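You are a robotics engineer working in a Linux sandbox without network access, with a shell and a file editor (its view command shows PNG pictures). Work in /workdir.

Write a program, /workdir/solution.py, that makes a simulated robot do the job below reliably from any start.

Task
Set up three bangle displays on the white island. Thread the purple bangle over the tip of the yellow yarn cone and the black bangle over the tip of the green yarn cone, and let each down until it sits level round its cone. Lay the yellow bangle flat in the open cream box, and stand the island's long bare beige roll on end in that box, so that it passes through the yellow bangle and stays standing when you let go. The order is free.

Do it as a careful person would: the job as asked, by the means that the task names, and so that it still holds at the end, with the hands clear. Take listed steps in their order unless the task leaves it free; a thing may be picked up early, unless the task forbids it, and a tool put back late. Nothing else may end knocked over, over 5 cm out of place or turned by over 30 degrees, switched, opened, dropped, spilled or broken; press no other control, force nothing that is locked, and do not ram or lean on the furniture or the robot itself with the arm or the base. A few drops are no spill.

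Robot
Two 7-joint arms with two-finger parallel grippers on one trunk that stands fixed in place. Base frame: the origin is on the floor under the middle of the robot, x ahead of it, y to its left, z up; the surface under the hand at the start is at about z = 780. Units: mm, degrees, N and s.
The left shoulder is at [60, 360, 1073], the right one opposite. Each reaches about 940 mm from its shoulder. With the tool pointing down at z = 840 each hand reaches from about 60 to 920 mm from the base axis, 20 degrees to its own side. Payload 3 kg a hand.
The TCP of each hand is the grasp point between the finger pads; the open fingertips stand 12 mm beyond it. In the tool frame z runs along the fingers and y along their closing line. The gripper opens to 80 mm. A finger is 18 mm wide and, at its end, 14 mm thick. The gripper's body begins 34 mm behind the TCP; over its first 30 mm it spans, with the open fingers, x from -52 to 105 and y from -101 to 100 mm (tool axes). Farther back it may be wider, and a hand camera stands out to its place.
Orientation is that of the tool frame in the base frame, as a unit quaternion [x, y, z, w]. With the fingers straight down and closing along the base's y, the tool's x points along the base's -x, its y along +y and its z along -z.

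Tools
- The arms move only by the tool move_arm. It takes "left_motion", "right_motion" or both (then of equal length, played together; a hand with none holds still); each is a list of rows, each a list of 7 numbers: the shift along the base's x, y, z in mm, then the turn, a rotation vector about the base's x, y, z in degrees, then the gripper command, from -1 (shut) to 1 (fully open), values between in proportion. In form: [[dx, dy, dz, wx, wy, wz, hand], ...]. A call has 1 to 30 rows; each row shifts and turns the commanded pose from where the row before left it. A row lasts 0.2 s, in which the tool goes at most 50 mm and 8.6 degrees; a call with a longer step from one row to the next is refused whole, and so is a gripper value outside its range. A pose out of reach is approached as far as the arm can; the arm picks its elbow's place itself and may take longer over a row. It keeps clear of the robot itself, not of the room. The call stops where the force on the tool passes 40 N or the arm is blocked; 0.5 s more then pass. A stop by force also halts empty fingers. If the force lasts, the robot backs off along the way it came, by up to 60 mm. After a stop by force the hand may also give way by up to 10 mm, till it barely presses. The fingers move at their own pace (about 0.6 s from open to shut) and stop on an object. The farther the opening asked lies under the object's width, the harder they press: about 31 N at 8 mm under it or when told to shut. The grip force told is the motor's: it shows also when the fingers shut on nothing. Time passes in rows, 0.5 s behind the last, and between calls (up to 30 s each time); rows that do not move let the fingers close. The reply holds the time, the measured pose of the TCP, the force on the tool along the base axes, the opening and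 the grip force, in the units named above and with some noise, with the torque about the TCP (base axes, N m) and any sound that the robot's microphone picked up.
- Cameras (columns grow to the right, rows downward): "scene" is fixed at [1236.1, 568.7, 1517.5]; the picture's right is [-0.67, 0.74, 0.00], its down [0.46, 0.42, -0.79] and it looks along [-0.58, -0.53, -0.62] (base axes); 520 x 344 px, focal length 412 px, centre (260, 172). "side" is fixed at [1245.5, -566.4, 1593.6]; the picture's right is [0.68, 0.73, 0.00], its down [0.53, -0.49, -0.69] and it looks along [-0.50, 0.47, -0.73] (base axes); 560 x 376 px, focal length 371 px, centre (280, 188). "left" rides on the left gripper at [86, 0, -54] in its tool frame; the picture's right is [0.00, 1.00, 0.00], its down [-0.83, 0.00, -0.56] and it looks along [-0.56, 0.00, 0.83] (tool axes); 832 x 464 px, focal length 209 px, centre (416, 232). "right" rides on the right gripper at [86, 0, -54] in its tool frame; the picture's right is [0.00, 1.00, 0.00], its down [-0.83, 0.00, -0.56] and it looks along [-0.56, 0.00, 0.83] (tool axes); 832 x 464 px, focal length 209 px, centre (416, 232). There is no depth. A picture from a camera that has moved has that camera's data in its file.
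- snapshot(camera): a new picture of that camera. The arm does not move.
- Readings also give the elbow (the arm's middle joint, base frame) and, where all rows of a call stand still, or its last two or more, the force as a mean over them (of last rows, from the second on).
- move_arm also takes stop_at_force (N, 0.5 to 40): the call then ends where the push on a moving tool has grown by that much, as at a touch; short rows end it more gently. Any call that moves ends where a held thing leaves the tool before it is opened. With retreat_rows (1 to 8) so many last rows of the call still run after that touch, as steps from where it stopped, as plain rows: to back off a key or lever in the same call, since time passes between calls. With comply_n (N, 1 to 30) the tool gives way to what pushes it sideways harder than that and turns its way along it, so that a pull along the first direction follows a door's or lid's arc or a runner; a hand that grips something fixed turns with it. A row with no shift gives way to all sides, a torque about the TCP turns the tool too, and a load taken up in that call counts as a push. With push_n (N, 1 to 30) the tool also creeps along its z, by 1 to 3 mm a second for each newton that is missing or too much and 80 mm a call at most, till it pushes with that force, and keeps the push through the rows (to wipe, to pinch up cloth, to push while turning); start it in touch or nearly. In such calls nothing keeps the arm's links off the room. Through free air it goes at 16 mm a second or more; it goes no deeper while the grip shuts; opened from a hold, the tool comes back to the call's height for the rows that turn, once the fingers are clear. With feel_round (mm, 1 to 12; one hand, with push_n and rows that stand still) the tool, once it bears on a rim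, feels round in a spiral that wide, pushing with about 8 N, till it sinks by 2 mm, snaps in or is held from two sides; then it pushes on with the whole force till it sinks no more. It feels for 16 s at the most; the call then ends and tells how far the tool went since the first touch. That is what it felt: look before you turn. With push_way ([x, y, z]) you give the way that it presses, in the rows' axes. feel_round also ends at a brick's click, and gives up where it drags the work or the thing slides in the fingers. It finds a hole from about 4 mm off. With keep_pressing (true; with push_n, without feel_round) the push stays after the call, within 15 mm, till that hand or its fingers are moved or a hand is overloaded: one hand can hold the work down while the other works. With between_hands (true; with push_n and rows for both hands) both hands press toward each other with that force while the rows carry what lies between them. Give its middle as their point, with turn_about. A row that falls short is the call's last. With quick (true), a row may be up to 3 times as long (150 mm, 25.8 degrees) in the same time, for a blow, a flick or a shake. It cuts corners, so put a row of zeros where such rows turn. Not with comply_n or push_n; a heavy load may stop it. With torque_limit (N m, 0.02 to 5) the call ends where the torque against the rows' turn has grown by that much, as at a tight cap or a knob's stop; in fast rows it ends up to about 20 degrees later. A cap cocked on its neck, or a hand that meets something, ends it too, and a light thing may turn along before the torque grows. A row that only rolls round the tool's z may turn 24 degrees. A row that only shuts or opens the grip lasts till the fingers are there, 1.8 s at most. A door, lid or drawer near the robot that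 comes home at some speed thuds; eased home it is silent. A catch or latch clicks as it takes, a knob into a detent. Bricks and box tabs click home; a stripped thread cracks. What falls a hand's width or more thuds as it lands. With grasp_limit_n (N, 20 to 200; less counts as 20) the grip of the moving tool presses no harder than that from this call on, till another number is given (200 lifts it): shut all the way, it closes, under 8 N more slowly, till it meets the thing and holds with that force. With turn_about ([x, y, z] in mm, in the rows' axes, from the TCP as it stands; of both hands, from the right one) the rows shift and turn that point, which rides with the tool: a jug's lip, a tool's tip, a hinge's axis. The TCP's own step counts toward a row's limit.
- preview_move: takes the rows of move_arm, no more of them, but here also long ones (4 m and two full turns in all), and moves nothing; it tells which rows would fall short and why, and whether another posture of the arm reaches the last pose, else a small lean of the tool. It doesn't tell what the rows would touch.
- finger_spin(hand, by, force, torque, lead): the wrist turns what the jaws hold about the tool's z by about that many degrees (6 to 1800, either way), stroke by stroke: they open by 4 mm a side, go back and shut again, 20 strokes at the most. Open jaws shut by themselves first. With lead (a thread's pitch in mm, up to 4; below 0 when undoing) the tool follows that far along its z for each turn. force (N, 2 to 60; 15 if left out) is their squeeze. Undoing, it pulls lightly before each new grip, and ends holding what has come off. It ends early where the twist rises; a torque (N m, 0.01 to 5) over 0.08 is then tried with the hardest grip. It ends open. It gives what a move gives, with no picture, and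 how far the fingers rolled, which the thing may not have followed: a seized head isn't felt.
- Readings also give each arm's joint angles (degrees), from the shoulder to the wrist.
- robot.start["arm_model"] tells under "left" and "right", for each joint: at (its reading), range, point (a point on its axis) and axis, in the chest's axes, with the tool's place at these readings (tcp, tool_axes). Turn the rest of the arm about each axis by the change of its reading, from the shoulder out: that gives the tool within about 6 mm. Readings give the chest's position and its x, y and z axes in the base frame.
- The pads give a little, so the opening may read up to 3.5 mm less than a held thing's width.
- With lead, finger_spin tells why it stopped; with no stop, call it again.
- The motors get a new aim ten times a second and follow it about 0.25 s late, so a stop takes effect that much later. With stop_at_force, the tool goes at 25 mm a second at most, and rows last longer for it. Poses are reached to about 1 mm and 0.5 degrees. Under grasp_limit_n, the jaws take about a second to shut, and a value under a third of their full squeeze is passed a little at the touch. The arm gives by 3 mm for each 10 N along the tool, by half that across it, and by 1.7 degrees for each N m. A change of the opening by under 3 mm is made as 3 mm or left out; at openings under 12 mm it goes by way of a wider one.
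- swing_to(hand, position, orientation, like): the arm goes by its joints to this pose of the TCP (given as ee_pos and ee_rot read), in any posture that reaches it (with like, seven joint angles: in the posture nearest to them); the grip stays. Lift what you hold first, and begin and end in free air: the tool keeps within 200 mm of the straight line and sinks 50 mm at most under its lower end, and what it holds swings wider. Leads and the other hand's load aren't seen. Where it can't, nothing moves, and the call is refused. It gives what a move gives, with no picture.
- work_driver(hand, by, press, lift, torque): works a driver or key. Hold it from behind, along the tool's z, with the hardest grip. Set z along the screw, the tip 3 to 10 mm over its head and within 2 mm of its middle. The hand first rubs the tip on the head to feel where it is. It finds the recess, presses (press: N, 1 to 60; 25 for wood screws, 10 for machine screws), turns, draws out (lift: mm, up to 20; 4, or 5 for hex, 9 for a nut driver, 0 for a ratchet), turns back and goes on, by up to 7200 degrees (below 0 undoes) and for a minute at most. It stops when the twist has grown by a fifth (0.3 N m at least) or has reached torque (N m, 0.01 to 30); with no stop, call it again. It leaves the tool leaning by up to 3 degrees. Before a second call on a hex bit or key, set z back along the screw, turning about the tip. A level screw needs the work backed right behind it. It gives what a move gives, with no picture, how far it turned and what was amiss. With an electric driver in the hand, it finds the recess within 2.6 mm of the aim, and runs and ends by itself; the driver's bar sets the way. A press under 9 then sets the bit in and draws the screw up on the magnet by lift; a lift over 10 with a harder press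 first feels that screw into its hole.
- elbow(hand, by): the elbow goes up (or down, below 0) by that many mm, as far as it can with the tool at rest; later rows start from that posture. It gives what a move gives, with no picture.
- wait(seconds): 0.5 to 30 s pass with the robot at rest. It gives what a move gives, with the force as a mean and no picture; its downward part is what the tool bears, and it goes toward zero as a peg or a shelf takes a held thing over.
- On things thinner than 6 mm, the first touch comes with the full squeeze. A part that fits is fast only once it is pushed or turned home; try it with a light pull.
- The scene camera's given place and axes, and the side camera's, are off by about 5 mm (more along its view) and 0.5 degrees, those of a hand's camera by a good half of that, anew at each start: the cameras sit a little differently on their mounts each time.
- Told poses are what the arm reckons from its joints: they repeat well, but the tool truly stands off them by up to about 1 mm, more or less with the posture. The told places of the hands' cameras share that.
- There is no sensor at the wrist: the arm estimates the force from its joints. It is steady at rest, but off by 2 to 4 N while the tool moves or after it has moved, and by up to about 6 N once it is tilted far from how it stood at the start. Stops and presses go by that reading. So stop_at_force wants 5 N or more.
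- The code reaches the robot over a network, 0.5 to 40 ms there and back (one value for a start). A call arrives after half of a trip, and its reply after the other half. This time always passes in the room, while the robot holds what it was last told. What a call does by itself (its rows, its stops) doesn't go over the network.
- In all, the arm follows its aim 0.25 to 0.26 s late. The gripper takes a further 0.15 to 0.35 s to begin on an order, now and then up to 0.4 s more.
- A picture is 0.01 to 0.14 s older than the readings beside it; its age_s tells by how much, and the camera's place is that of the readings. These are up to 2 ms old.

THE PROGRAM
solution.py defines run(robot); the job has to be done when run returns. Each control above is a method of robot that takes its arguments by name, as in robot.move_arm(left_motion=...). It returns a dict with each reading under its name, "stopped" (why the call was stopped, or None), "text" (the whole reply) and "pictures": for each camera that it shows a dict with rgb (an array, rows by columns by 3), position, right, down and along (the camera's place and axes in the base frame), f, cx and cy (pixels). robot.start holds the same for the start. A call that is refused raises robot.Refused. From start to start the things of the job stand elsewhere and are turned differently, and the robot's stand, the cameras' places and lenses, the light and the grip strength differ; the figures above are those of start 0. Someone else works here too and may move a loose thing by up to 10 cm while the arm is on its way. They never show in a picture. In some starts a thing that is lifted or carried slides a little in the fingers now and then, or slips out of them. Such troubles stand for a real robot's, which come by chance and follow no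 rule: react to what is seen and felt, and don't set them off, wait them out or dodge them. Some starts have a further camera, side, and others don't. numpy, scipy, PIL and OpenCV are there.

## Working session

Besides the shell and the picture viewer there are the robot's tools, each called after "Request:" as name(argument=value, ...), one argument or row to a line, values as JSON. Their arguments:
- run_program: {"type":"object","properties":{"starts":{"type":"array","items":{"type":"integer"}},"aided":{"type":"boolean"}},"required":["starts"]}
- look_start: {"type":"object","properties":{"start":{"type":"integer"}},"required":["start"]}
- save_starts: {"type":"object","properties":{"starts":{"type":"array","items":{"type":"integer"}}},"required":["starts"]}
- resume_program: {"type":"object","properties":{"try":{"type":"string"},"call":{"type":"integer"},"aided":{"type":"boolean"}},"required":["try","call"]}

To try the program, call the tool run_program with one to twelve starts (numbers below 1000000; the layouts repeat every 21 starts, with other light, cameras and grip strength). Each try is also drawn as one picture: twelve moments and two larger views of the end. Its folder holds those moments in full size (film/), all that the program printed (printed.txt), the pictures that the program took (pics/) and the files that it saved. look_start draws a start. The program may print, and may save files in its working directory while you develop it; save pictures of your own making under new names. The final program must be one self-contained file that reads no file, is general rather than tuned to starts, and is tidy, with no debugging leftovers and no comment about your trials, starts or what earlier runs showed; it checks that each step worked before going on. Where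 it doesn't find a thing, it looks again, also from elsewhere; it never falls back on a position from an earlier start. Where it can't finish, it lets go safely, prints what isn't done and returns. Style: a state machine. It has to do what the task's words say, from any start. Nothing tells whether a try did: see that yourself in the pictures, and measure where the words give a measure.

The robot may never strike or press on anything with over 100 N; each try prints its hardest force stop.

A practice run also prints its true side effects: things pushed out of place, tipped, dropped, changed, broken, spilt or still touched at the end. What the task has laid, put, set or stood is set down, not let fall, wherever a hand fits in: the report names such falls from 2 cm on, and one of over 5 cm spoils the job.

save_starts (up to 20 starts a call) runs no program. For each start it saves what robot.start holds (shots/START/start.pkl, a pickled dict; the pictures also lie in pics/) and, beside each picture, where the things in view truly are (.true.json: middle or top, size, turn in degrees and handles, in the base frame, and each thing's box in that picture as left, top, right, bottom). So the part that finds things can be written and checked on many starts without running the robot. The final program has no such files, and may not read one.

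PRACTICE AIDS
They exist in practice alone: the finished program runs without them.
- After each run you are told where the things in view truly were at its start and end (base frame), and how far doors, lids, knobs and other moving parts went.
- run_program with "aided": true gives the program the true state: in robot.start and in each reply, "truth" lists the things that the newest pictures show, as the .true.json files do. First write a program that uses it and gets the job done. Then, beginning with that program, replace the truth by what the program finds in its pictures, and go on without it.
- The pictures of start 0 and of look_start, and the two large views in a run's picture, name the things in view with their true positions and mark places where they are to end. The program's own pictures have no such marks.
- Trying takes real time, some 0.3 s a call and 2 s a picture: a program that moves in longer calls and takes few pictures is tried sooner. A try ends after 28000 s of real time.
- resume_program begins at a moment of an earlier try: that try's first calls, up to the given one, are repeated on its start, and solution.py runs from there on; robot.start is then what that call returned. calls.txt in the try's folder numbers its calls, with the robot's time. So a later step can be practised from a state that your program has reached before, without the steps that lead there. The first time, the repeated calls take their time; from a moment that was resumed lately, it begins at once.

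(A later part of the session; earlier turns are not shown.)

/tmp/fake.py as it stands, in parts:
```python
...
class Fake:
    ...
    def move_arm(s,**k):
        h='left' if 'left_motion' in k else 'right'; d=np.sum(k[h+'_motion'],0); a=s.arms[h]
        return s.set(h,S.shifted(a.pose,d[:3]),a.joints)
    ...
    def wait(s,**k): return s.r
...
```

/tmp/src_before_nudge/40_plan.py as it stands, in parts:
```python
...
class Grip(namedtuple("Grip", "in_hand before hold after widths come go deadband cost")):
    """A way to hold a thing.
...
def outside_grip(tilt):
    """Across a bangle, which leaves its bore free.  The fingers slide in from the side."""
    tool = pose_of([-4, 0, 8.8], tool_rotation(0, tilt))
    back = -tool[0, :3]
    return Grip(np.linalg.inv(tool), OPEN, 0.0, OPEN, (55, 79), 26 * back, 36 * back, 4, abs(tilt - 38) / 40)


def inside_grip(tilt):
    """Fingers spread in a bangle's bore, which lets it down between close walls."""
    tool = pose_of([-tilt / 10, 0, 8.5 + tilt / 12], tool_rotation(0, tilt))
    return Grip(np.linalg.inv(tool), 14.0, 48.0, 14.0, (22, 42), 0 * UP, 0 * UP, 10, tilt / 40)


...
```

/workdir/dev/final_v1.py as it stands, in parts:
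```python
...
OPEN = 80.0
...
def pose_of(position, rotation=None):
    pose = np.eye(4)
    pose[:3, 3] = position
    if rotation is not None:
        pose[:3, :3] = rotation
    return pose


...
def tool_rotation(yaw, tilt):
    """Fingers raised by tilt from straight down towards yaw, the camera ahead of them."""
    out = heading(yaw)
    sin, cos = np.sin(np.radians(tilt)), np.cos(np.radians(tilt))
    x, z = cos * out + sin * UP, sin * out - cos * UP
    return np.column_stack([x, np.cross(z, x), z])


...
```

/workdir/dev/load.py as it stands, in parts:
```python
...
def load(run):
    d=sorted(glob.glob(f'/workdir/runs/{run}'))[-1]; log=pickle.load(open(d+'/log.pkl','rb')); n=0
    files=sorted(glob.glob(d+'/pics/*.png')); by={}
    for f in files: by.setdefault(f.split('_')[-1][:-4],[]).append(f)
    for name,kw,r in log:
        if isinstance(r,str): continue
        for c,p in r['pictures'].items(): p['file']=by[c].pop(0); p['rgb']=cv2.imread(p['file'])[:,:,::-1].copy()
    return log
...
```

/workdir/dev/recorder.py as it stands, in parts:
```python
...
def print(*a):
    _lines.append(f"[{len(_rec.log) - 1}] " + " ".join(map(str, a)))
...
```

```bash
cd /workdir && cat > solution.py <<'EOF'
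import numpy as np
def run(robot):
    s = robot.start
    print({k: s[k] for k in s if k.startswith("left") and k != "left"})
    p = np.array(s["left_ee_pos"])
    goal = np.array([882.5, 383.1, 796.7])
    n = 10
    step = (goal - p) / n
    for i in range(n):
        r = robot.move_arm(left_motion=[[*step, 0, 0, 0, 1]], stop_at_force=6)
        print(r["stopped"], r["left_ee_pos"], r["left_ft_force"], r["left_moment"], r["left_joint angles"])
EOF
sed -n 1,200p src/40_plan.py; grep -n "Grip(" -B2 -A6 src/10_things.py src/00_head.py | head -120
```

```text
# --------------------------------------------------------------------------
# Planning
# --------------------------------------------------------------------------

class Grip(namedtuple("Grip", "in_hand before hold after widths come go deadband cost")):
    """A way to hold a thing.

    in_hand: the thing's pose in the tool frame; before, hold, after: the openings asked
    in turn; widths: what the opening reads while the thing is held; come, go: where
    (tool frame) the fingers come down beside the thing, and where they leave it to;
    deadband: a tilt in the fingers that is too small to measure.
    """

    def holds(self, opening):
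        return self.widths[0] < opening < self.widths[1]


def outside_grip(tilt):
    """Across a bangle, which leaves its bore free.  The fingers slide in from the side."""
    tool = pose_of([-4, 0, 8.8], tool_rotation(0, tilt))
    back = -tool[0, :3]
    return Grip(np.linalg.inv(tool), OPEN, 0.0, OPEN, (55, 79), 26 * back, 36 * back, 4, abs(tilt - 38) / 40)


def inside_grip(tilt):
    """Fingers spread in a bangle's bore, which lets it down between close walls."""
    tool = pose_of([-tilt / 10, 0, 8.5 + tilt / 12], tool_rotation(0, tilt))
    return Grip(np.linalg.inv(tool), 14.0, 48.0, 14.0, (22, 42), 0 * UP, 0 * UP, 10, tilt / 40)


def roll_grip(above_middle, camera_up, opening):
    """Across the roll, between its middle and the end that will be on top."""
    tool = pose_of([-1, 0, above_middle], tool_rotation(0, 90) @ turn(UP, 0 if camera_up else 180))
    cost = abs(above_middle - 30) / 100 + 0.2 * (opening < 70) + 0.3 * (not camera_up)
    return Grip(np.linalg.inv(tool), opening, 0.0, OPEN, (32, 50), 0 * UP, -80 * UP, 0, cost)


OUTSIDE_GRIPS = [outside_grip(tilt) for tilt in (24, 36, 46)]
INSIDE_GRIPS = [inside_grip(tilt) for tilt in (0, 12, 22, 32, 42)]
ROLL_GRIPS = [roll_grip(*choice) for choice in itertools.product((5, 30, 60), (True, False), (74, 56))]

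# A route is a row of tool poses, which the arm enters at the first and then follows in
# straight moves.  An option adds the postures along it and its cost.
Option = namedtuple("Option", "cost route joints")
WORK = 4                        # index of the pose at which the fingers close or open


def pick_route(tool, grip):
    beside = shifted(tool, tool[:3, :3] @ grip.come)
    return ([shifted(beside, height * UP) for height in (120, 80, 40, 0)]
            + [shifted(tool, height * UP) for height in (0, 55, 110)])


def place_route(tool, grip, hover):
    beside = shifted(tool, tool[:3, :3] @ grip.go)
    return ([shifted(tool, height * UP) for height in np.linspace(hover, 0, WORK + 1)]
            + [shifted(beside, height * UP) for height in (0, 50, 100)])


def spun(pose, step):
    """A round thing's pose, turned about its own axis in steps."""
    return [pose @ pose_of(0, turn(UP, angle)) for angle in range(0, 360, step)]


def flipped(pose):
    return pose @ pose_of(0, turn([1, 0, 0], 180))


def follow(before, now):
    """The least motion that takes a round thing from one pose to another."""
    axis = now[:3, 2] * np.sign(now[:3, 2] @ before[:3, 2])
    rotation = bend(before[:3, 2], axis)
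    return pose_of(now[:3, 3] - rotation @ before[:3, 3], rotation)


class Planner:
    """Finds postures and paths of one arm that keep clear of everything else."""

    TRUNK, TRUNK_TOP = 190.0, 1150.0        # the robot's stand reaches to this x and z
    ROOMY = 30.0

    def __init__(self, arm, scene, but, other_balls, random):
        self.arm, self.chain, self.random = arm, arm.chain, random
        self.things, self.clutter, self.leeway = scene.known(but), scene.clutter, scene.leeway
        self.other_balls = other_balls[other_balls[:, 3] > 20] + [0, 0, 0, 12]

    def gaps(self, balls, entered=None):
        """For each obstacle, its gap to the nearest of the balls; entered counts as hollow."""
        middles, radii = balls[..., :3], balls[..., 3]
        fields = [t.distance(middles) if t is entered else t.bulk(middles) for t in self.things]
        if self.clutter:
            fields.append(self.clutter.bulk(middles) + self.leeway)
        gaps = [(field - radii).min(-1) for field in fields]
        gaps.append((middles[..., 2] - TABLE - radii).min(-1) * 3 + 6)
        gaps.append(outside_by(middles[..., 0] - radii - self.TRUNK,
                               middles[..., 2] - radii - self.TRUNK_TOP).min(-1))
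        near = balls[..., radii.reshape(-1, radii.shape[-1])[0] > 20, :]
        between = np.linalg.norm(near[..., None, :3] - self.other_balls[:, :3], axis=-1)
        gaps.append((between - near[..., 3:] - self.other_balls[:, 3]).min((-1, -2)) / 2)
        return np.stack(gaps, -1)

    def crowding(self, gaps):
        """Cost of the gaps along each route; infinite where something is touched."""
        gaps = gaps.min(1)
        return np.where(gaps.min(1) > 0.5, 3 * (ramp(gaps, self.ROOMY, 0) ** 2).sum(1), np.inf)

    def options(self, routes, opening, entered=None, extra=0.0):
        """The ways to follow the routes, the cheapest first."""
        if not routes:
            return []
        routes, hand = np.array(routes), hand_balls(opening)
        extra = extra + np.zeros(len(routes))
        able = np.isfinite(self.crowding(self.gaps(placed(routes, hand), entered)) + extra)
        able &= np.linalg.norm(routes[..., :3, 3] - self.chain.points[0], axis=2).max(1) < 1050
        which = np.repeat(np.flatnonzero(able), 12)
        if not len(which):
            return []
        joints = np.tile([0.0, 35.0, 0.0, 95.0, 0.0, 0.0, 0.0], (len(which), 1))
        joints[:, 2] = self.random.uniform(-25, 25, len(which))
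        joints[:, 4:] = self.random.uniform(self.chain.low[4:], self.chain.high[4:], (len(which), 3))
        lowest = routes[0, :, 2, 3].argmin()
        joints, reached = self.chain.solve(routes[which, lowest], joints, 40, settle=30)
        which, postures = which[reached], {lowest: joints[reached]}
        if not len(which):
            return []
        reached = True
        for k in [*range(lowest - 1, -1, -1), *range(lowest + 1, routes.shape[1])]:
            postures[k], there = self.chain.solve(routes[which, k], postures[k + np.sign(lowest - k)], 8)
            reached = reached & there
        joints = np.stack([postures[k] for k in sorted(postures)], 1)
        balls = self.chain.balls(joints.reshape(-1, 7), hand).reshape(*joints.shape[:2], -1, 4)
        margin = self.chain.margin(joints).min(1)
        cost = (extra[which] + self.crowding(self.gaps(balls, entered))
                + 3 * ramp(margin, 24, 4) ** 2
                + np.abs(joints[:, :, 2]).max(1) / 90
                + np.ptp(joints, axis=1).max(1) / 90
                + np.abs(joints[:, 0] - self.arm.joints).sum(1) / 900)
        good = reached & (margin > 5) & np.isfinite(cost)
        distinct = {}
        for i in np.argsort(cost):
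            if good[i]:
                distinct.setdefault((which[i], *np.round(joints[i, 0, 4:] / 60)),
                                    Option(cost[i], routes[which[i]], joints[i]))
        return list(distinct.values())

    def path(self, goal):
        """Postures from the present one to the goal, with clear joint moves between them, or None."""
        start, carried = self.arm.joints, self.arm.carried()

        def slack(path):
            joints = np.vstack([np.linspace(a, b, int(np.abs(b - a).max() / 3) + 2)
                                for a, b in zip(path, path[1:])])
            gaps = self.gaps(self.chain.balls(joints, carried)).min(1)
            wanted = np.minimum(gaps[0] + 0.5 * np.abs(joints - start).max(1),
                                gaps[-1] + 0.5 * np.abs(joints - goal).max(1))
            return (gaps - np.minimum(wanted, self.ROOMY)).min(), gaps.min() - min(gaps[0], gaps[-1], 8)

        lift = np.array([0, -1, 0, 0.4, 0, 0, 0])
        rises = [[]] + [[amount * lift] for amount in (7, 15, 26)]
        paths = [[start, *(start + up for up in first), *(goal + up for up in last), goal]
                 for first, last in itertools.product(rises, repeat=2)]
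        for _ in range(60):
            aside = self.random.normal(8 * lift, [12, 8, 12, 12, 25, 20, 25], (2, 7))
            paths.append([start, start + 0.2 * (goal - start) + aside[0],
                          goal + 0.2 * (start - goal) + aside[1], goal])
        paths = [path for path in paths if all(self.chain.margin(q) > 5 for q in path[1:-1])]
        paths.sort(key=lambda p: (np.abs(np.diff(p, axis=0)) @ [3, 3, 2, 2, 1, 1, 0.5]).sum())
        tight = []
        for path in paths:
            roomy, safe = slack(path)
            if roomy > -3:
                return path
            if safe > -2:
                tight.append((roomy, path))
        return max(tight, key=lambda found: found[0])[1] if tight else None
```

Request:
resume_program(
  try="018_start332",
  call=38,
)

```text
start 332: the program ran to its end; ended at 56 s after 10 calls; force stops 0; side effects: none; picture: runs/026_start332/film.png
truly, at the start (base frame, mm): bangle middle [887.0, 384.0, 788.0], turned 130.0 degrees; yarn cone middle [866.0, 197.0, 847.0], turned -12.0 degrees; bangle middle [752.0, -402.0, 788.0], turned -3.0 degrees; yarn cone middle [715.0, -207.0, 847.0], turned -94.0 degrees; bangle middle [735.0, 99.0, 788.0], turned 106.0 degrees; small gift box middle [837.0, -139.0, 802.0], turned -171.0 degrees; bracelet roll middle [607.0, -156.0, 801.0], turned 96.0 degrees; bangle middle [610.0, -350.0, 788.0], turned -90.0 degrees
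truly, at the end (base frame, mm): bangle middle [887.0, 384.0, 788.0], turned 130.0 degrees; yarn cone middle [866.0, 197.0, 847.0], turned -12.0 degrees; bangle middle [752.0, -402.0, 788.0], turned -3.0 degrees; yarn cone middle [715.0, -207.0, 847.0], turned -94.0 degrees; bangle middle [735.0, 99.0, 788.0], turned 106.0 degrees; small gift box middle [837.0, -139.0, 802.0], turned -171.0 degrees; bracelet roll middle [607.0, -156.0, 801.0], turned 96.0 degrees; sorting dish middle [1090.0, 330.0, 792.0], turned -90.0 degrees; island bracelet drawer middle [616.0, 408.0, 653.0], slid to 0.0 (shut 0.0, open 336.0); bead bracelet middle [1063.0, 126.0, 784.0], turned -50.0 degrees; sunglasses middle [990.0, 2.0, 804.0], turned -78.0 degrees; snap press lever middle [888.0, -540.0, 1100.0], turned to -0.0 degrees (shut 0.0, open 48.0); kanga towel middle [867.0, 803.0, 794.0], its own corners [[803.0, 672.0, 783.0], [720.0, 676.0, 783.0], [882.0, 869.0, 806.0], [1030.0, 787.0, 797.0]], 48% lying open
truly, parts that move: snap press lever turns from 0 (shut) to 48 (open) degrees: -0 at the start, -0 to -0 on the way, -0 at the end; snap press ram slides from 0 (shut) to 40 (open) mm: -0 at the start, -0 to -0 on the way, -0 at the end; island bracelet drawer slides from 0 (shut) to 336 (open) mm: 0 at the start, 0 to 0 on the way, 0 at the end
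{'left_ee_pos': [859.3, 377.2, 796.8], 'left_ee_rot': [0.909, 0.147, 0.386, -0.06], 'left_ft_force': [1.9, 2.2, 1.3], 'left_moment': [0.06, -0.11, 0.17], 'left_gripper_width': 80.0, 'left_finger_force': 0.1, 'left_joint angles': [1.3, 59.5, -9.4, 76.0, -84.1, 4.7, -79.7], 'left_elbow': [374.0, 366.9, 1163.0]}
None [861.2, 377.7, 796.9] [2.8, 2.4, 1.2] [-0.16, 0.11, 0.03] [0.8, 59.8, -8.8, 75.6, -83.1, 5.0, -81.0]
None [863.7, 377.5, 797.1] [2.6, 1.5, 0.7] [-0.13, 0.05, -0.04] [0.5, 60.1, -8.3, 75.0, -82.3, 5.2, -82.1]
None [866.7, 378.5, 797.1] [1.6, 1.8, 1.0] [-0.21, -0.01, 0.01] [-0.1, 60.5, -7.6, 74.4, -81.4, 5.5, -83.5]
None [867.8, 379.2, 797.0] [1.3, 2.4, 0.9] [-0.28, -0.03, 0.08] [-0.3, 60.7, -7.3, 74.1, -80.9, 5.7, -84.2]
None [870.4, 380.5, 796.7] [-0.4, 1.9, 0.9] [-0.03, -0.2, 0.18] [-0.8, 61.1, -6.7, 73.5, -80.0, 6.0, -85.6]
None [872.6, 380.2, 796.8] [0.3, 1.4, -0.5] [-0.08, -0.31, 0.15] [-1.1, 61.5, -6.2, 72.9, -79.3, 6.3, -86.7]
None [875.3, 381.1, 797.2] [0.5, 1.4, -1.5] [-0.08, -0.31, 0.22] [-1.6, 61.9, -5.5, 72.2, -78.5, 6.5, -87.9]
None [877.5, 381.6, 797.0] [0.6, 1.2, -1.0] [-0.05, -0.39, 0.27] [-1.9, 62.2, -5.1, 71.8, -77.9, 6.9, -88.9]
None [879.9, 382.8, 796.7] [0.1, 0.6, 0.0] [-0.12, -0.37, 0.17] [-2.4, 62.7, -4.5, 71.1, -77.2, 7.1, -90.1]
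None [882.0, 382.6, 797.0] [0.8, 1.4, -0.7] [-0.35, -0.38, 0.05] [-2.7, 63.0, -4.0, 70.5, -76.5, 7.5, -91.1]
```

```bash
cd /workdir && cat > solution.py <<'EOF'
import numpy as np
def run(robot):
    s = robot.start
    home = np.array(s["left_ee_pos"])
    p = home
    goal = np.array([882.6, 383.5, 796.8])
    def go(target, n, **kw):
        nonlocal p
        step = (target - p) / n
        r = robot.move_arm(left_motion=[[*map(float, step), 0, 0, 0, 1]] * n, **kw)
        p = np.array(r["left_ee_pos"])
        return r
    for dz in (0, 0, 3, 3, 0, -1, -2, -3):
        for _ in range(2):
            go(home + [0, 0, dz], 8, stop_at_force=8)
        r = go(goal + [0, 0, dz], 2, stop_at_force=6)
        print(dz, r["stopped"], r["left_ee_pos"], r["left_ft_force"], r["left_joint angles"])
EOF
```

```text
(no output)
```

Request:
resume_program(
  try="018_start332",
  call=38,
)

```text
start 332: the program ran to its end; ended at 93 s after 24 calls; force stops 3, the hardest at 40 N; side effects: none; picture: runs/027_start332/film.png
truly, at the start (base frame, mm): bangle middle [887.0, 384.0, 788.0], turned 130.0 degrees; yarn cone middle [866.0, 197.0, 847.0], turned -12.0 degrees; bangle middle [752.0, -402.0, 788.0], turned -3.0 degrees; yarn cone middle [715.0, -207.0, 847.0], turned -94.0 degrees; bangle middle [735.0, 99.0, 788.0], turned 106.0 degrees; small gift box middle [837.0, -139.0, 802.0], turned -171.0 degrees; bracelet roll middle [607.0, -156.0, 801.0], turned 96.0 degrees; bangle middle [610.0, -350.0, 788.0], turned -90.0 degrees
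truly, at the end (base frame, mm): bangle middle [887.0, 384.0, 788.0], turned 130.0 degrees; yarn cone middle [866.0, 197.0, 847.0], turned -12.0 degrees; bangle middle [752.0, -402.0, 788.0], turned -3.0 degrees; yarn cone middle [715.0, -207.0, 847.0], turned -94.0 degrees; bangle middle [735.0, 99.0, 788.0], turned 106.0 degrees; small gift box middle [837.0, -139.0, 802.0], turned -171.0 degrees; bracelet roll middle [607.0, -156.0, 801.0], turned 96.0 degrees; sorting dish middle [1090.0, 330.0, 792.0], turned -90.0 degrees; island bracelet drawer middle [616.0, 408.0, 653.0], slid to 0.0 (shut 0.0, open 336.0); bead bracelet middle [1063.0, 126.0, 784.0], turned -50.0 degrees; sunglasses middle [990.0, 2.0, 804.0], turned -78.0 degrees; snap press lever middle [888.0, -540.0, 1100.0], turned to -0.0 degrees (shut 0.0, open 48.0); kanga towel middle [867.0, 803.0, 794.0], its own corners [[803.0, 672.0, 783.0], [720.0, 676.0, 783.0], [882.0, 869.0, 806.0], [1030.0, 787.0, 797.0]], 48% lying open
truly, parts that move: island bracelet drawer slides from 0 (shut) to 336 (open) mm: 0 at the start, 0 to 0 on the way, 0 at the end; snap press lever turns from 0 (shut) to 48 (open) degrees: -0 at the start, -0 to -0 on the way, -0 at the end
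0 stopped in row 2 (left hand): the force on the tool passed its limit at 40 N (the readings are from after the stop); the commanded pose is now the measured one [869.7, 380.3, 796.7] [1.0, -0.3, -0.7] [-0.7, 61.0, -6.8, 73.6, -80.2, 6.0, -85.4]
0 stopped in row 2 (left hand): the force on the tool passed its limit at 40 N (the readings are from after the stop); the commanded pose is now the measured one [869.8, 379.5, 796.7] [0.5, 0.5, 1.2] [-0.6, 61.0, -6.8, 73.7, -79.9, 6.1, -85.6]
3 None [882.7, 383.6, 799.2] [0.3, 2.2, -1.0] [-2.8, 62.8, -3.9, 70.6, -76.0, 7.3, -91.8]
3 None [881.9, 383.5, 799.5] [-0.5, 1.2, -0.5] [-2.6, 62.6, -4.2, 70.9, -75.9, 7.2, -91.6]
0 stopped in row 2 (left hand): the force on the tool passed its limit at 40 N (the readings are from after the stop); the commanded pose is now the measured one [871.1, 380.6, 796.8] [0.7, 1.1, 0.4] [-0.4, 61.3, -7.2, 73.4, -79.1, 5.8, -86.1]
-1 stopped in row 1 (left hand): the force on the tool changed by as much as was asked; the commanded pose now lies on the row's line, as far along as the tool got [859.9, 376.9, 796.7] [1.3, 1.6, 2.1] [1.9, 59.7, -10.3, 75.9, -83.0, 4.3, -80.1]
-2 stopped in row 1 (left hand): the force on the tool changed by as much as was asked; the commanded pose now lies on the row's line, as far along as the tool got [859.2, 376.3, 796.9] [1.3, 1.2, -0.4] [2.3, 59.7, -10.8, 75.9, -83.7, 4.1, -79.1]
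-3 stopped in row 1 (left hand): the force on the tool changed by as much as was asked; the commanded pose now lies on the row's line, as far along as the tool got [859.3, 376.8, 796.9] [1.3, 2.1, -0.8] [2.4, 59.7, -11.0, 75.9, -83.7, 4.1, -78.9]
```

```bash
cd /workdir && cat src/00_head.py src/10_things.py && cat > solution.py <<'EOF'
import numpy as np
from scipy.spatial.transform import Rotation as R
def rot(yaw, tilt):
    down = np.array([[-1,0,0],[0,1,0],[0,0,-1.]]) @ R.from_euler('z',180,degrees=True).as_matrix()
    return R.from_euler('z', yaw, degrees=True).as_matrix() @ R.from_euler('y', -tilt, degrees=True).as_matrix() @ down
def run(robot):
    s = dict(robot.start)
    def pose():
        return np.array(s["left_ee_pos"]), R.from_quat(s["left_ee_rot"]).as_matrix()
    def go(target, rotation, pace=20, **kw):
        p, r = pose()
        w = R.from_matrix(rotation @ r.T).as_rotvec(degrees=True)
        n = int(min(30, max(np.linalg.norm(target - p) / pace, np.linalg.norm(w) / 4) + 1))
        s.update(robot.move_arm(left_motion=[[*map(float, (target - p) / n), *map(float, w / n), 1]] * n, **kw))
    p, r = pose()
    go(p + [-30, -10, 60], r)
    for x, y, yaw in ((820, 370, 18), (700, 430, 0), (600, 330, -30)):
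        for tilt in (46, 41, 36, 24):
            go(np.array([x, y, 860.]), rot(yaw, tilt))
            go(np.array([x, y, 803.]), rot(yaw, tilt))
            for _ in range(2):
                go(np.array([x, y, 788.]), rot(yaw, tilt), 0.7, stop_at_force=6)
            s.update(robot.wait(seconds=0.5))
            p, r = pose()
            print(x, y, yaw, tilt, "z", p[2], "tilt", round(np.degrees(np.arccos(-r[2, 2])), 1), "roll", round(np.degrees(r[2, 1]), 2), s["left_ft_force"], s["left_moment"])
            go(p + [0, 0, 60], r)
EOF
```

```text
"""Sets up three bangle displays on the island.

The things are found with the two hand cameras, by fitting their outlines to
colour edges.  Grips and paths are chosen with a model of the arms, the things
and whatever else stands on the island.  A state machine (class Job) does the
steps, checks each one, and goes back to looking when a check fails.

Units are mm, N and degrees; a pose is a 4 x 4 matrix in the base frame.
"""
import itertools
from collections import Counter, namedtuple

import cv2
import numpy as np
from scipy import ndimage, optimize
from scipy.spatial.transform import Rotation

TABLE = 780.0
UP = np.array([0.0, 0.0, 1.0])
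OPEN = 80.0


# --------------------------------------------------------------------------
# Geometry
# --------------------------------------------------------------------------

def unit(v):
    v = np.asarray(v, float)
    return v / np.maximum(np.linalg.norm(v, axis=-1, keepdims=True), 1e-9)


def heading(yaw):
    return np.array([np.cos(np.radians(yaw)), np.sin(np.radians(yaw)), 0.0])


def turn(axis, degrees):
    return Rotation.from_rotvec(unit(axis) * degrees, degrees=True).as_matrix()


def bend(start, end):
    """The least rotation that takes one direction to another."""
    return turn(np.cross(start, end), np.degrees(np.arccos(np.clip(start @ end, -1, 1))))


def pose_of(position, rotation=None):
    pose = np.eye(4)
    pose[:3, 3] = position
    if rotation is not None:
        pose[:3, :3] = rotation
    return pose


def shifted(pose, shift):
    return pose_of(pose[:3, 3] + shift, pose[:3, :3])


def to_world(pose, points):
    return points @ pose[:3, :3].T + pose[:3, 3]


def to_local(pose, points):
    return (points - pose[:3, 3]) @ pose[:3, :3]


def tool_rotation(yaw, tilt):
    """Fingers raised by tilt from straight down towards yaw, the camera ahead of them."""
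    out = heading(yaw)
    sin, cos = np.sin(np.radians(tilt)), np.cos(np.radians(tilt))
    x, z = cos * out + sin * UP, sin * out - cos * UP
    return np.column_stack([x, np.cross(z, x), z])


def lean(pose):
    """Angle between a pose's z axis and the vertical line."""
    return np.degrees(np.arccos(min(1.0, abs(pose[2, 2]))))


def apart(a, b):
    """Distance of two poses, seen from above."""
    return np.linalg.norm(a[:2, 3] - b[:2, 3])


def differ(a, b, shift, angle):
    """Whether two poses differ by more than a shift, or their z axes by more than an angle."""
    return (np.linalg.norm(a[:3, 3] - b[:3, 3]) > shift
            or abs(a[:3, 2] @ b[:3, 2]) < np.cos(np.radians(angle)))


def ramp(x, zero, one):
    return np.clip((x - zero) / (one - zero), 0, 1)


def corners(xs, ys, zs):
    return np.array(list(itertools.product(xs, ys, zs)), float)


def circle(radius, z, count=36):
    angle = np.linspace(0, 2 * np.pi, count, endpoint=False)
    return np.column_stack([radius * np.cos(angle), radius * np.sin(angle), np.full(count, z)])


def outside_by(*excess):
    """Signed distance to a solid, from how far a point exceeds each of its bounds."""
    return (np.sqrt(sum(np.maximum(e, 0) ** 2 for e in excess))
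            + np.minimum(np.maximum.reduce(excess), 0))


# --------------------------------------------------------------------------
# The things
# --------------------------------------------------------------------------

class Shape:
    """A rigid shape in its own frame.

    points span its outline, which may seem off by its slack; holes are the rims of a bore,
    and veils are colours that may lie over it.  A portable shape has balls (x, y, z, radius)
    that fill it.  distance is signed; bulk is the same with hollows filled.  turns and
    sight_height tell in which yaws and at which height to search for it, and nudges are
    shifts along its straight sides.
    """

    holes = veils = nudges = ()
    balls = np.zeros((0, 4))
    turns = (0,)
    slack = 1.2

    @property
    def portable(self):
        return len(self.balls) > 0

    @property
    def size(self):
        return np.linalg.norm(self.points, axis=1).max() + 5

    def resting(self, x, y, yaw=0.0):
        return pose_of([x, y, TABLE], turn(UP, yaw))

    def bulk(self, points):
        return self.distance(points)


class Bangle(Shape):
    RADIUS, BORE, HALF = 38.0, 31.5, 8.0
    points = np.vstack([circle(r, z) for r, z in ((36.8, -8), (37.8, -2), (37.8, 2), (36.8, 8))])
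    holes = (circle(BORE, -7), circle(BORE, 7))
    balls = np.column_stack([circle(33, 0, 20), np.full(20, 9.0)])
    sight_height = HALF

    def resting(self, x, y, yaw=0.0):
        return pose_of([x, y, TABLE + self.HALF])

    def distance(self, p):
        rho = np.hypot(p[..., 0], p[..., 1])
        return outside_by(np.maximum(rho - self.RADIUS, self.BORE - rho),
                          np.abs(p[..., 2]) - self.HALF)


class Cone(Shape):
    FOOT, SHOULDER, YARN, TIP, HEIGHT = 39.5, 27.2, 114.0, 13.0, 135.0
    SEAT = 97.0                 # height of the middle of a bangle that sits on it
    points = np.vstack([circle(FOOT, 2), circle(SHOULDER, YARN)])
    size = HEIGHT
    veils = ("purple", "black")
    sight_height = 60.0

    def distance(self, p):
        rho, z = np.hypot(p[..., 0], p[..., 1]), p[..., 2]
        radius = np.interp(z, [0, self.YARN], [self.FOOT, self.SHOULDER])
        return np.minimum(outside_by(rho - radius, z - self.YARN),
                          outside_by(rho - self.TIP, z - self.HEIGHT))


class Box(Shape):
    HALF, HEIGHT, WALL = 55.0, 45.0, 4.0
    points = corners((-HALF, HALF), (-HALF, HALF), (0, HEIGHT))
    turns = range(0, 90, 10)
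    nudges = [20 * heading(yaw) for yaw in range(0, 360, 90)]
    slack = 3.0                 # bright light washes out the rim
    sight_height = 2.0

    def bulk(self, p):
        return outside_by(np.abs(p[..., 0]) - self.HALF, np.abs(p[..., 1]) - self.HALF,
                          p[..., 2] - self.HEIGHT)

    def distance(self, p):
        inner = self.HALF - self.WALL
        cavity = np.minimum(inner - np.abs(p[..., :2]).max(-1), p[..., 2] - self.WALL)
        return np.maximum(self.bulk(p), cavity)


class Roll(Shape):
    RADIUS, HALF = 21.0, 135.0
    points = np.vstack([circle(21.0, z) for z in np.linspace(-HALF, HALF, 10)])
    balls = np.array([[0, 0, z, 23] for z in np.linspace(-120, 120, 13)])
    turns = range(0, 180, 6)
    nudges = [length * UP for length in (-84, -56, -28, 28, 56, 84)]
    sight_height = RADIUS

    def resting(self, x, y, yaw=0.0):
        return pose_of([x, y, TABLE + self.RADIUS], turn(UP, yaw) @ turn([0, 1, 0], 90))

    def distance(self, p):
        return outside_by(np.hypot(p[..., 0], p[..., 1]) - self.RADIUS,
                          np.abs(p[..., 2]) - self.HALF)


class Thing:
    def __init__(self, name, colour, shape):
        self.name = name
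        self.colour = colour
        self.shape = shape
        self.pose = None

    @property
    def place(self):
        return self.pose[:3, 3]

    def distance(self, points):
        return self.shape.distance(to_local(self.pose, points))

    def bulk(self, points):
        return self.shape.bulk(to_local(self.pose, points))
```

Request:
resume_program(
  try="018_start332",
  call=38,
)

```text
start 332: the program ran to its end; ended at 173 s after 73 calls; force stops 0; side effects: none; picture: runs/028_start332/film.png
truly, at the start (base frame, mm): bangle middle [887.0, 384.0, 788.0], turned 130.0 degrees; yarn cone middle [866.0, 197.0, 847.0], turned -12.0 degrees; bangle middle [752.0, -402.0, 788.0], turned -3.0 degrees; yarn cone middle [715.0, -207.0, 847.0], turned -94.0 degrees; bangle middle [735.0, 99.0, 788.0], turned 106.0 degrees; small gift box middle [837.0, -139.0, 802.0], turned -171.0 degrees; bracelet roll middle [607.0, -156.0, 801.0], turned 96.0 degrees; bangle middle [610.0, -350.0, 788.0], turned -90.0 degrees
truly, at the end (base frame, mm): bangle middle [887.0, 384.0, 788.0], turned 130.0 degrees; yarn cone middle [866.0, 197.0, 847.0], turned -12.0 degrees; bangle middle [752.0, -402.0, 788.0], turned -3.0 degrees; yarn cone middle [715.0, -207.0, 847.0], turned -94.0 degrees; bangle middle [735.0, 99.0, 788.0], turned 106.0 degrees; small gift box middle [837.0, -139.0, 802.0], turned -171.0 degrees; bracelet roll middle [607.0, -156.0, 801.0], turned 96.0 degrees; island bracelet drawer middle [616.0, 408.0, 653.0], slid to 0.0 (shut 0.0, open 336.0); island shell drawer middle [616.0, -5.0, 653.0], slid to 0.0 (shut 0.0, open 336.0); snap press lever middle [888.0, -540.0, 1100.0], turned to -0.0 degrees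 (shut 0.0, open 48.0)
truly, parts that move: island bracelet drawer slides from 0 (shut) to 336 (open) mm: 0 at the start, 0 to 0 on the way, 0 at the end; snap press lever turns from 0 (shut) to 48 (open) degrees: -0 at the start, -0 to -0 on the way, -0 at the end; island shell drawer slides from 0 (shut) to 336 (open) mm: 0 at the start, 0 to 0 on the way, 0 at the end
820 370 18 46 z 796.9 tilt 46.0 roll 0.1 [0.2, 0.6, -1.0] [-0.03, -0.25, 0.3]
820 370 18 41 z 796.8 tilt 41.0 roll 0.21 [0.0, 0.6, 0.2] [0.07, -0.03, 0.23]
820 370 18 36 z 796.8 tilt 35.7 roll -0.07 [0.5, 2.8, 0.8] [-0.15, -0.14, -0.02]
820 370 18 24 z 796.6 tilt 24.0 roll -0.06 [1.5, 1.7, 1.0] [-0.2, -0.1, 0.01]
700 430 0 46 z 796.1 tilt 45.3 roll 0.33 [1.1, 2.2, -0.6] [-0.1, -0.11, 0.01]
700 430 0 41 z 796.2 tilt 40.9 roll 0.04 [0.8, 1.1, -0.9] [-0.05, -0.27, 0.18]
700 430 0 36 z 796.4 tilt 36.0 roll 0.11 [1.0, -0.2, -0.4] [0.03, -0.28, 0.24]
700 430 0 24 z 795.9 tilt 23.9 roll 0.0 [-0.7, 0.9, -0.5] [-0.05, -0.27, 0.28]
600 330 -30 46 z 795.5 tilt 45.4 roll 0.29 [0.1, 0.4, -0.2] [0.18, -0.07, 0.2]
600 330 -30 41 z 795.6 tilt 41.3 roll 0.03 [0.8, 0.8, -1.0] [-0.03, -0.18, 0.23]
600 330 -30 36 z 795.8 tilt 35.9 roll 0.02 [0.9, 3.1, 0.6] [-0.18, -0.15, -0.03]
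600 330 -30 24 z 795.6 tilt 24.0 roll 0.02 [-0.2, 1.8, -0.7] [-0.24, -0.18, 0.22]
```

```bash
cd /workdir && python3 - <<'EOF'
import re
p='src/40_plan.py'
s=open(p).read()
old=s[s.index('def outside_grip(tilt):'):s.index('def inside_grip(tilt):')]
new='''def outside_grip(tilt):
    """Across a bangle, which leaves its bore free.

    The fingers slide in from the side, on a slope that keeps their tips off the island.
    """
    tool = pose_of([-4, 0, 9.8], tool_rotation(0, tilt))
    away = np.array([-1, 0, 0.1]) @ tool[:3, :3]
    return Grip(np.linalg.inv(tool), OPEN, 0.0, OPEN, (55, 79), 26 * away, 36 * away, 4, abs(tilt - 38) / 40)


'''
open(p,'w').write(s.replace(old,new))
EOF
cat dev/build.sh; cat dev/trace.py | head -60; ls dev; dev/build.sh && diff <(dev/build.sh final >/dev/null; cat solution.py) dev/final_v1.py; dev/build.sh; md5sum solution.py; ls runs/019_start332 runs/016_start301
```

```text
#!/bin/bash
cd /workdir
python3 - "$1" <<'PY'
import sys
parts=[open(f'src/{n}.py').read().strip('\n') for n in ('00_head','10_things','20_vision','30_arm','40_plan','50_job')]
s='\n\n\n'.join(parts)+'\n'
open('dev/core.py','w').write(s)
if sys.argv[1]!='final': s+=open('dev/recorder.py').read()
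open('solution.py','w').write(s)
PY
python3 -c "import solution"; rm -rf __pycache__
import sys,glob,pickle,numpy as np
np.set_printoptions(suppress=True,precision=1,linewidth=220)
d=sorted(glob.glob(f'/workdir/runs/{sys.argv[1]}'))[-1]; log=pickle.load(open(d+'/log.pkl','rb'))
a,b=map(int,sys.argv[2].split('-')); pat=sys.argv[3] if len(sys.argv)>3 else None
for i,(n,kw,r) in enumerate(log):
    if not a<=i<=b or (n=='wait' and b-a>3): continue
    if isinstance(r,str): print(i,n,'REFUSED',r[:200]); continue
    if n=='snapshot':
        print(i,'snap',kw['camera'],[(t['name'][:6],*map(int,t['centre']),t.get('tilt')) for t in r.get('truth',[]) if pat and any(p in t['name'] for p in pat.split(',')) and (t['centre'][2]>790 or pat.endswith('!'))]); continue
    h=kw.get('hand') or ('left' if 'left_motion' in kw else 'right')
    m=kw.get(h+'_motion'); mv=f"d{np.sum(m,0)[:3]} r{np.linalg.norm(np.sum(m,0)[3:6]):.1f} F{kw.get('stop_at_force','')}" if m else ''
    print(i,n[:5],h[0],mv,np.array(r[h+'_ee_pos']),'w',r[h+'_gripper_width'],'f',np.array(r[h+'_ft_force']),np.array(r[h+'_joint angles']).round() if n=='swing_to' else '',(r['stopped'] or '')[14:110])
build.sh
cases.py
core.py
evalt.py
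evalv.py
final_v1.py
kin0.py
load.py
moves.py
py
recorder.py
replay.py
shake.py
sheet.py
stress.py
survey_job.py
t100.py
t96.py
t97.py
t98.py
t99.py
trace.py
vt.py
921,927c921,924
<     """Across a bangle, which leaves its bore free.
< 
<     The fingers slide in from the side, on a slope that keeps their tips off the island.
<     """
<     tool = pose_of([-4, 0, 9.8], tool_rotation(0, tilt))
<     away = np.array([-1, 0, 0.1]) @ tool[:3, :3]
<     return Grip(np.linalg.inv(tool), OPEN, 0.0, OPEN, (55, 79), 26 * away, 36 * away, 4, abs(tilt - 38) / 40)
---
>     """Across a bangle, which leaves its bore free.  The fingers slide in from the side."""
>     tool = pose_of([-4, 0, 8.8], tool_rotation(0, tilt))
>     back = -tool[0, :3]
>     return Grip(np.linalg.inv(tool), OPEN, 0.0, OPEN, (55, 79), 26 * back, 36 * back, 4, abs(tilt - 38) / 40)
4df52d2f86a9c3f48a4a5f59d420094d  solution.py
runs/016_start301:
calls.txt
film
film.png
log.pkl
pics
printed.txt
solution.py
states.txt

runs/019_start332:
calls.txt
film
film.png
log.pkl
pics
printed.txt
solution.py
states.txt
```

```bash
cd /workdir && cat > dev/stops.py <<'EOF'
import sys,glob,pickle,numpy as np
np.set_printoptions(suppress=True,precision=1,linewidth=220)
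tot=hit=0
for d in sorted(glob.glob(f'/workdir/runs/{sys.argv[1]}')):
    try: log=pickle.load(open(d+'/log.pkl','rb'))
    except Exception: continue
    for i,(n,kw,r) in enumerate(log):
        if n!='move_arm' or isinstance(r,str): continue
        h='left' if 'left_motion' in kw else 'right'
        m=np.sum(kw[h+'_motion'],0)
        F=kw.get('stop_at_force')
        if F in (6,9) and r[h+'_ee_pos'][2]<830:
            tot+=1
            if r['stopped']:
                hit+=1
                print(d[-12:],i,h,m[:3],F,np.array(r[h+'_ee_pos']),r[h+'_gripper_width'],r['stopped'][14:80])
print(hit,'of',tot)
EOF
python3 dev/stops.py '01[56]_*'; cat dev/recorder.py
```

```text
/015_start85 39 left [17.  19.5  0.3] 6 [872.5 334.8 795.8] 80.1  2 (left hand): the force on the tool changed by as much as was as
1 of 163


# ---- development wrapper ----
import pickle as _pickle, traceback as _tb, time as _time
class _Recorder:
    def __init__(s, robot):
        s._r = robot; s.start = robot.start; s.Refused = robot.Refused
        s.log = [("start", {}, s._strip(robot.start))]
    @staticmethod
    def _strip(r):
        r = dict(r); r["pictures"] = {c: {k: v for k, v in p.items() if k != "rgb"} for c, p in (r.get("pictures") or {}).items()}
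        return r
    def __getattr__(s, name):
        def f(**kw):
            try: r = getattr(s._r, name)(**kw)
            except s.Refused as e:
                s.log.append((name, kw, str(e))); raise
            s.log.append((name, kw, s._strip(r)))
            if name == "snapshot" and _now: s.log[-1][2]["belief"] = _belief(*_now)
            return r
        return f
def _belief(job, state):
    a = job.arm
    return dict(state=state, poses={t.name: None if t.pose is None else t.pose.copy() for t in job.scene.things}, side=a.side,
                load=a.load and a.load.name, in_hand=a.in_hand, grip=job.grip and tuple(job.grip), goal=job.goal and (type(job.goal).__name__, job.goal.thing.name))
_now = None
_run = run
_print = print
_lines = []
_rec = None
def print(*a):
    _lines.append(f"[{len(_rec.log) - 1}] " + " ".join(map(str, a)))
def _wrap(name):
    f = getattr(Job, name)
    def g(self, *a, **k):
        global _now
        _now = (self, name)
        t0 = _time.process_time(); n0 = len(_rec.log) - 1
        try: return f(self, *a, **k)
        finally:
            extra = ""
            if name == "choose" and self.goal: extra = f"{self.arm.side} {self.goal.thing.name} {type(self.goal).__name__} cost {self.picks[0].cost:.1f}"
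            if name == "carry" and self.option: extra = f"cost {self.option.cost:.1f}"
            _lines.append(f"  <{name} {n0}-{len(_rec.log) - 1} cpu {_time.process_time() - t0:.1f} {extra}>")
    setattr(Job, name, g)
if "Job" in globals():
    Job.MOST_SETBACKS = min(Job.MOST_SETBACKS, 8)
    for _n in "begin survey choose reach grasp carry line_up lower release recover give_up".split():
        if hasattr(Job, _n): _wrap(_n)
def run(robot):
    global _rec
    _rec = _Recorder(robot)
    try: _run(_rec)
    except Exception: _lines.append(_tb.format_exc()[-1200:])
    finally:
        _pickle.dump(_rec.log, open("log.pkl", "wb")); open("states.txt", "w").write("\n".join(_lines) + "\n")
        for l in _lines:
            if not l.startswith("  <") and "] Done" not in l: _print(l[:700] if "Traceback" not in l else l)
```

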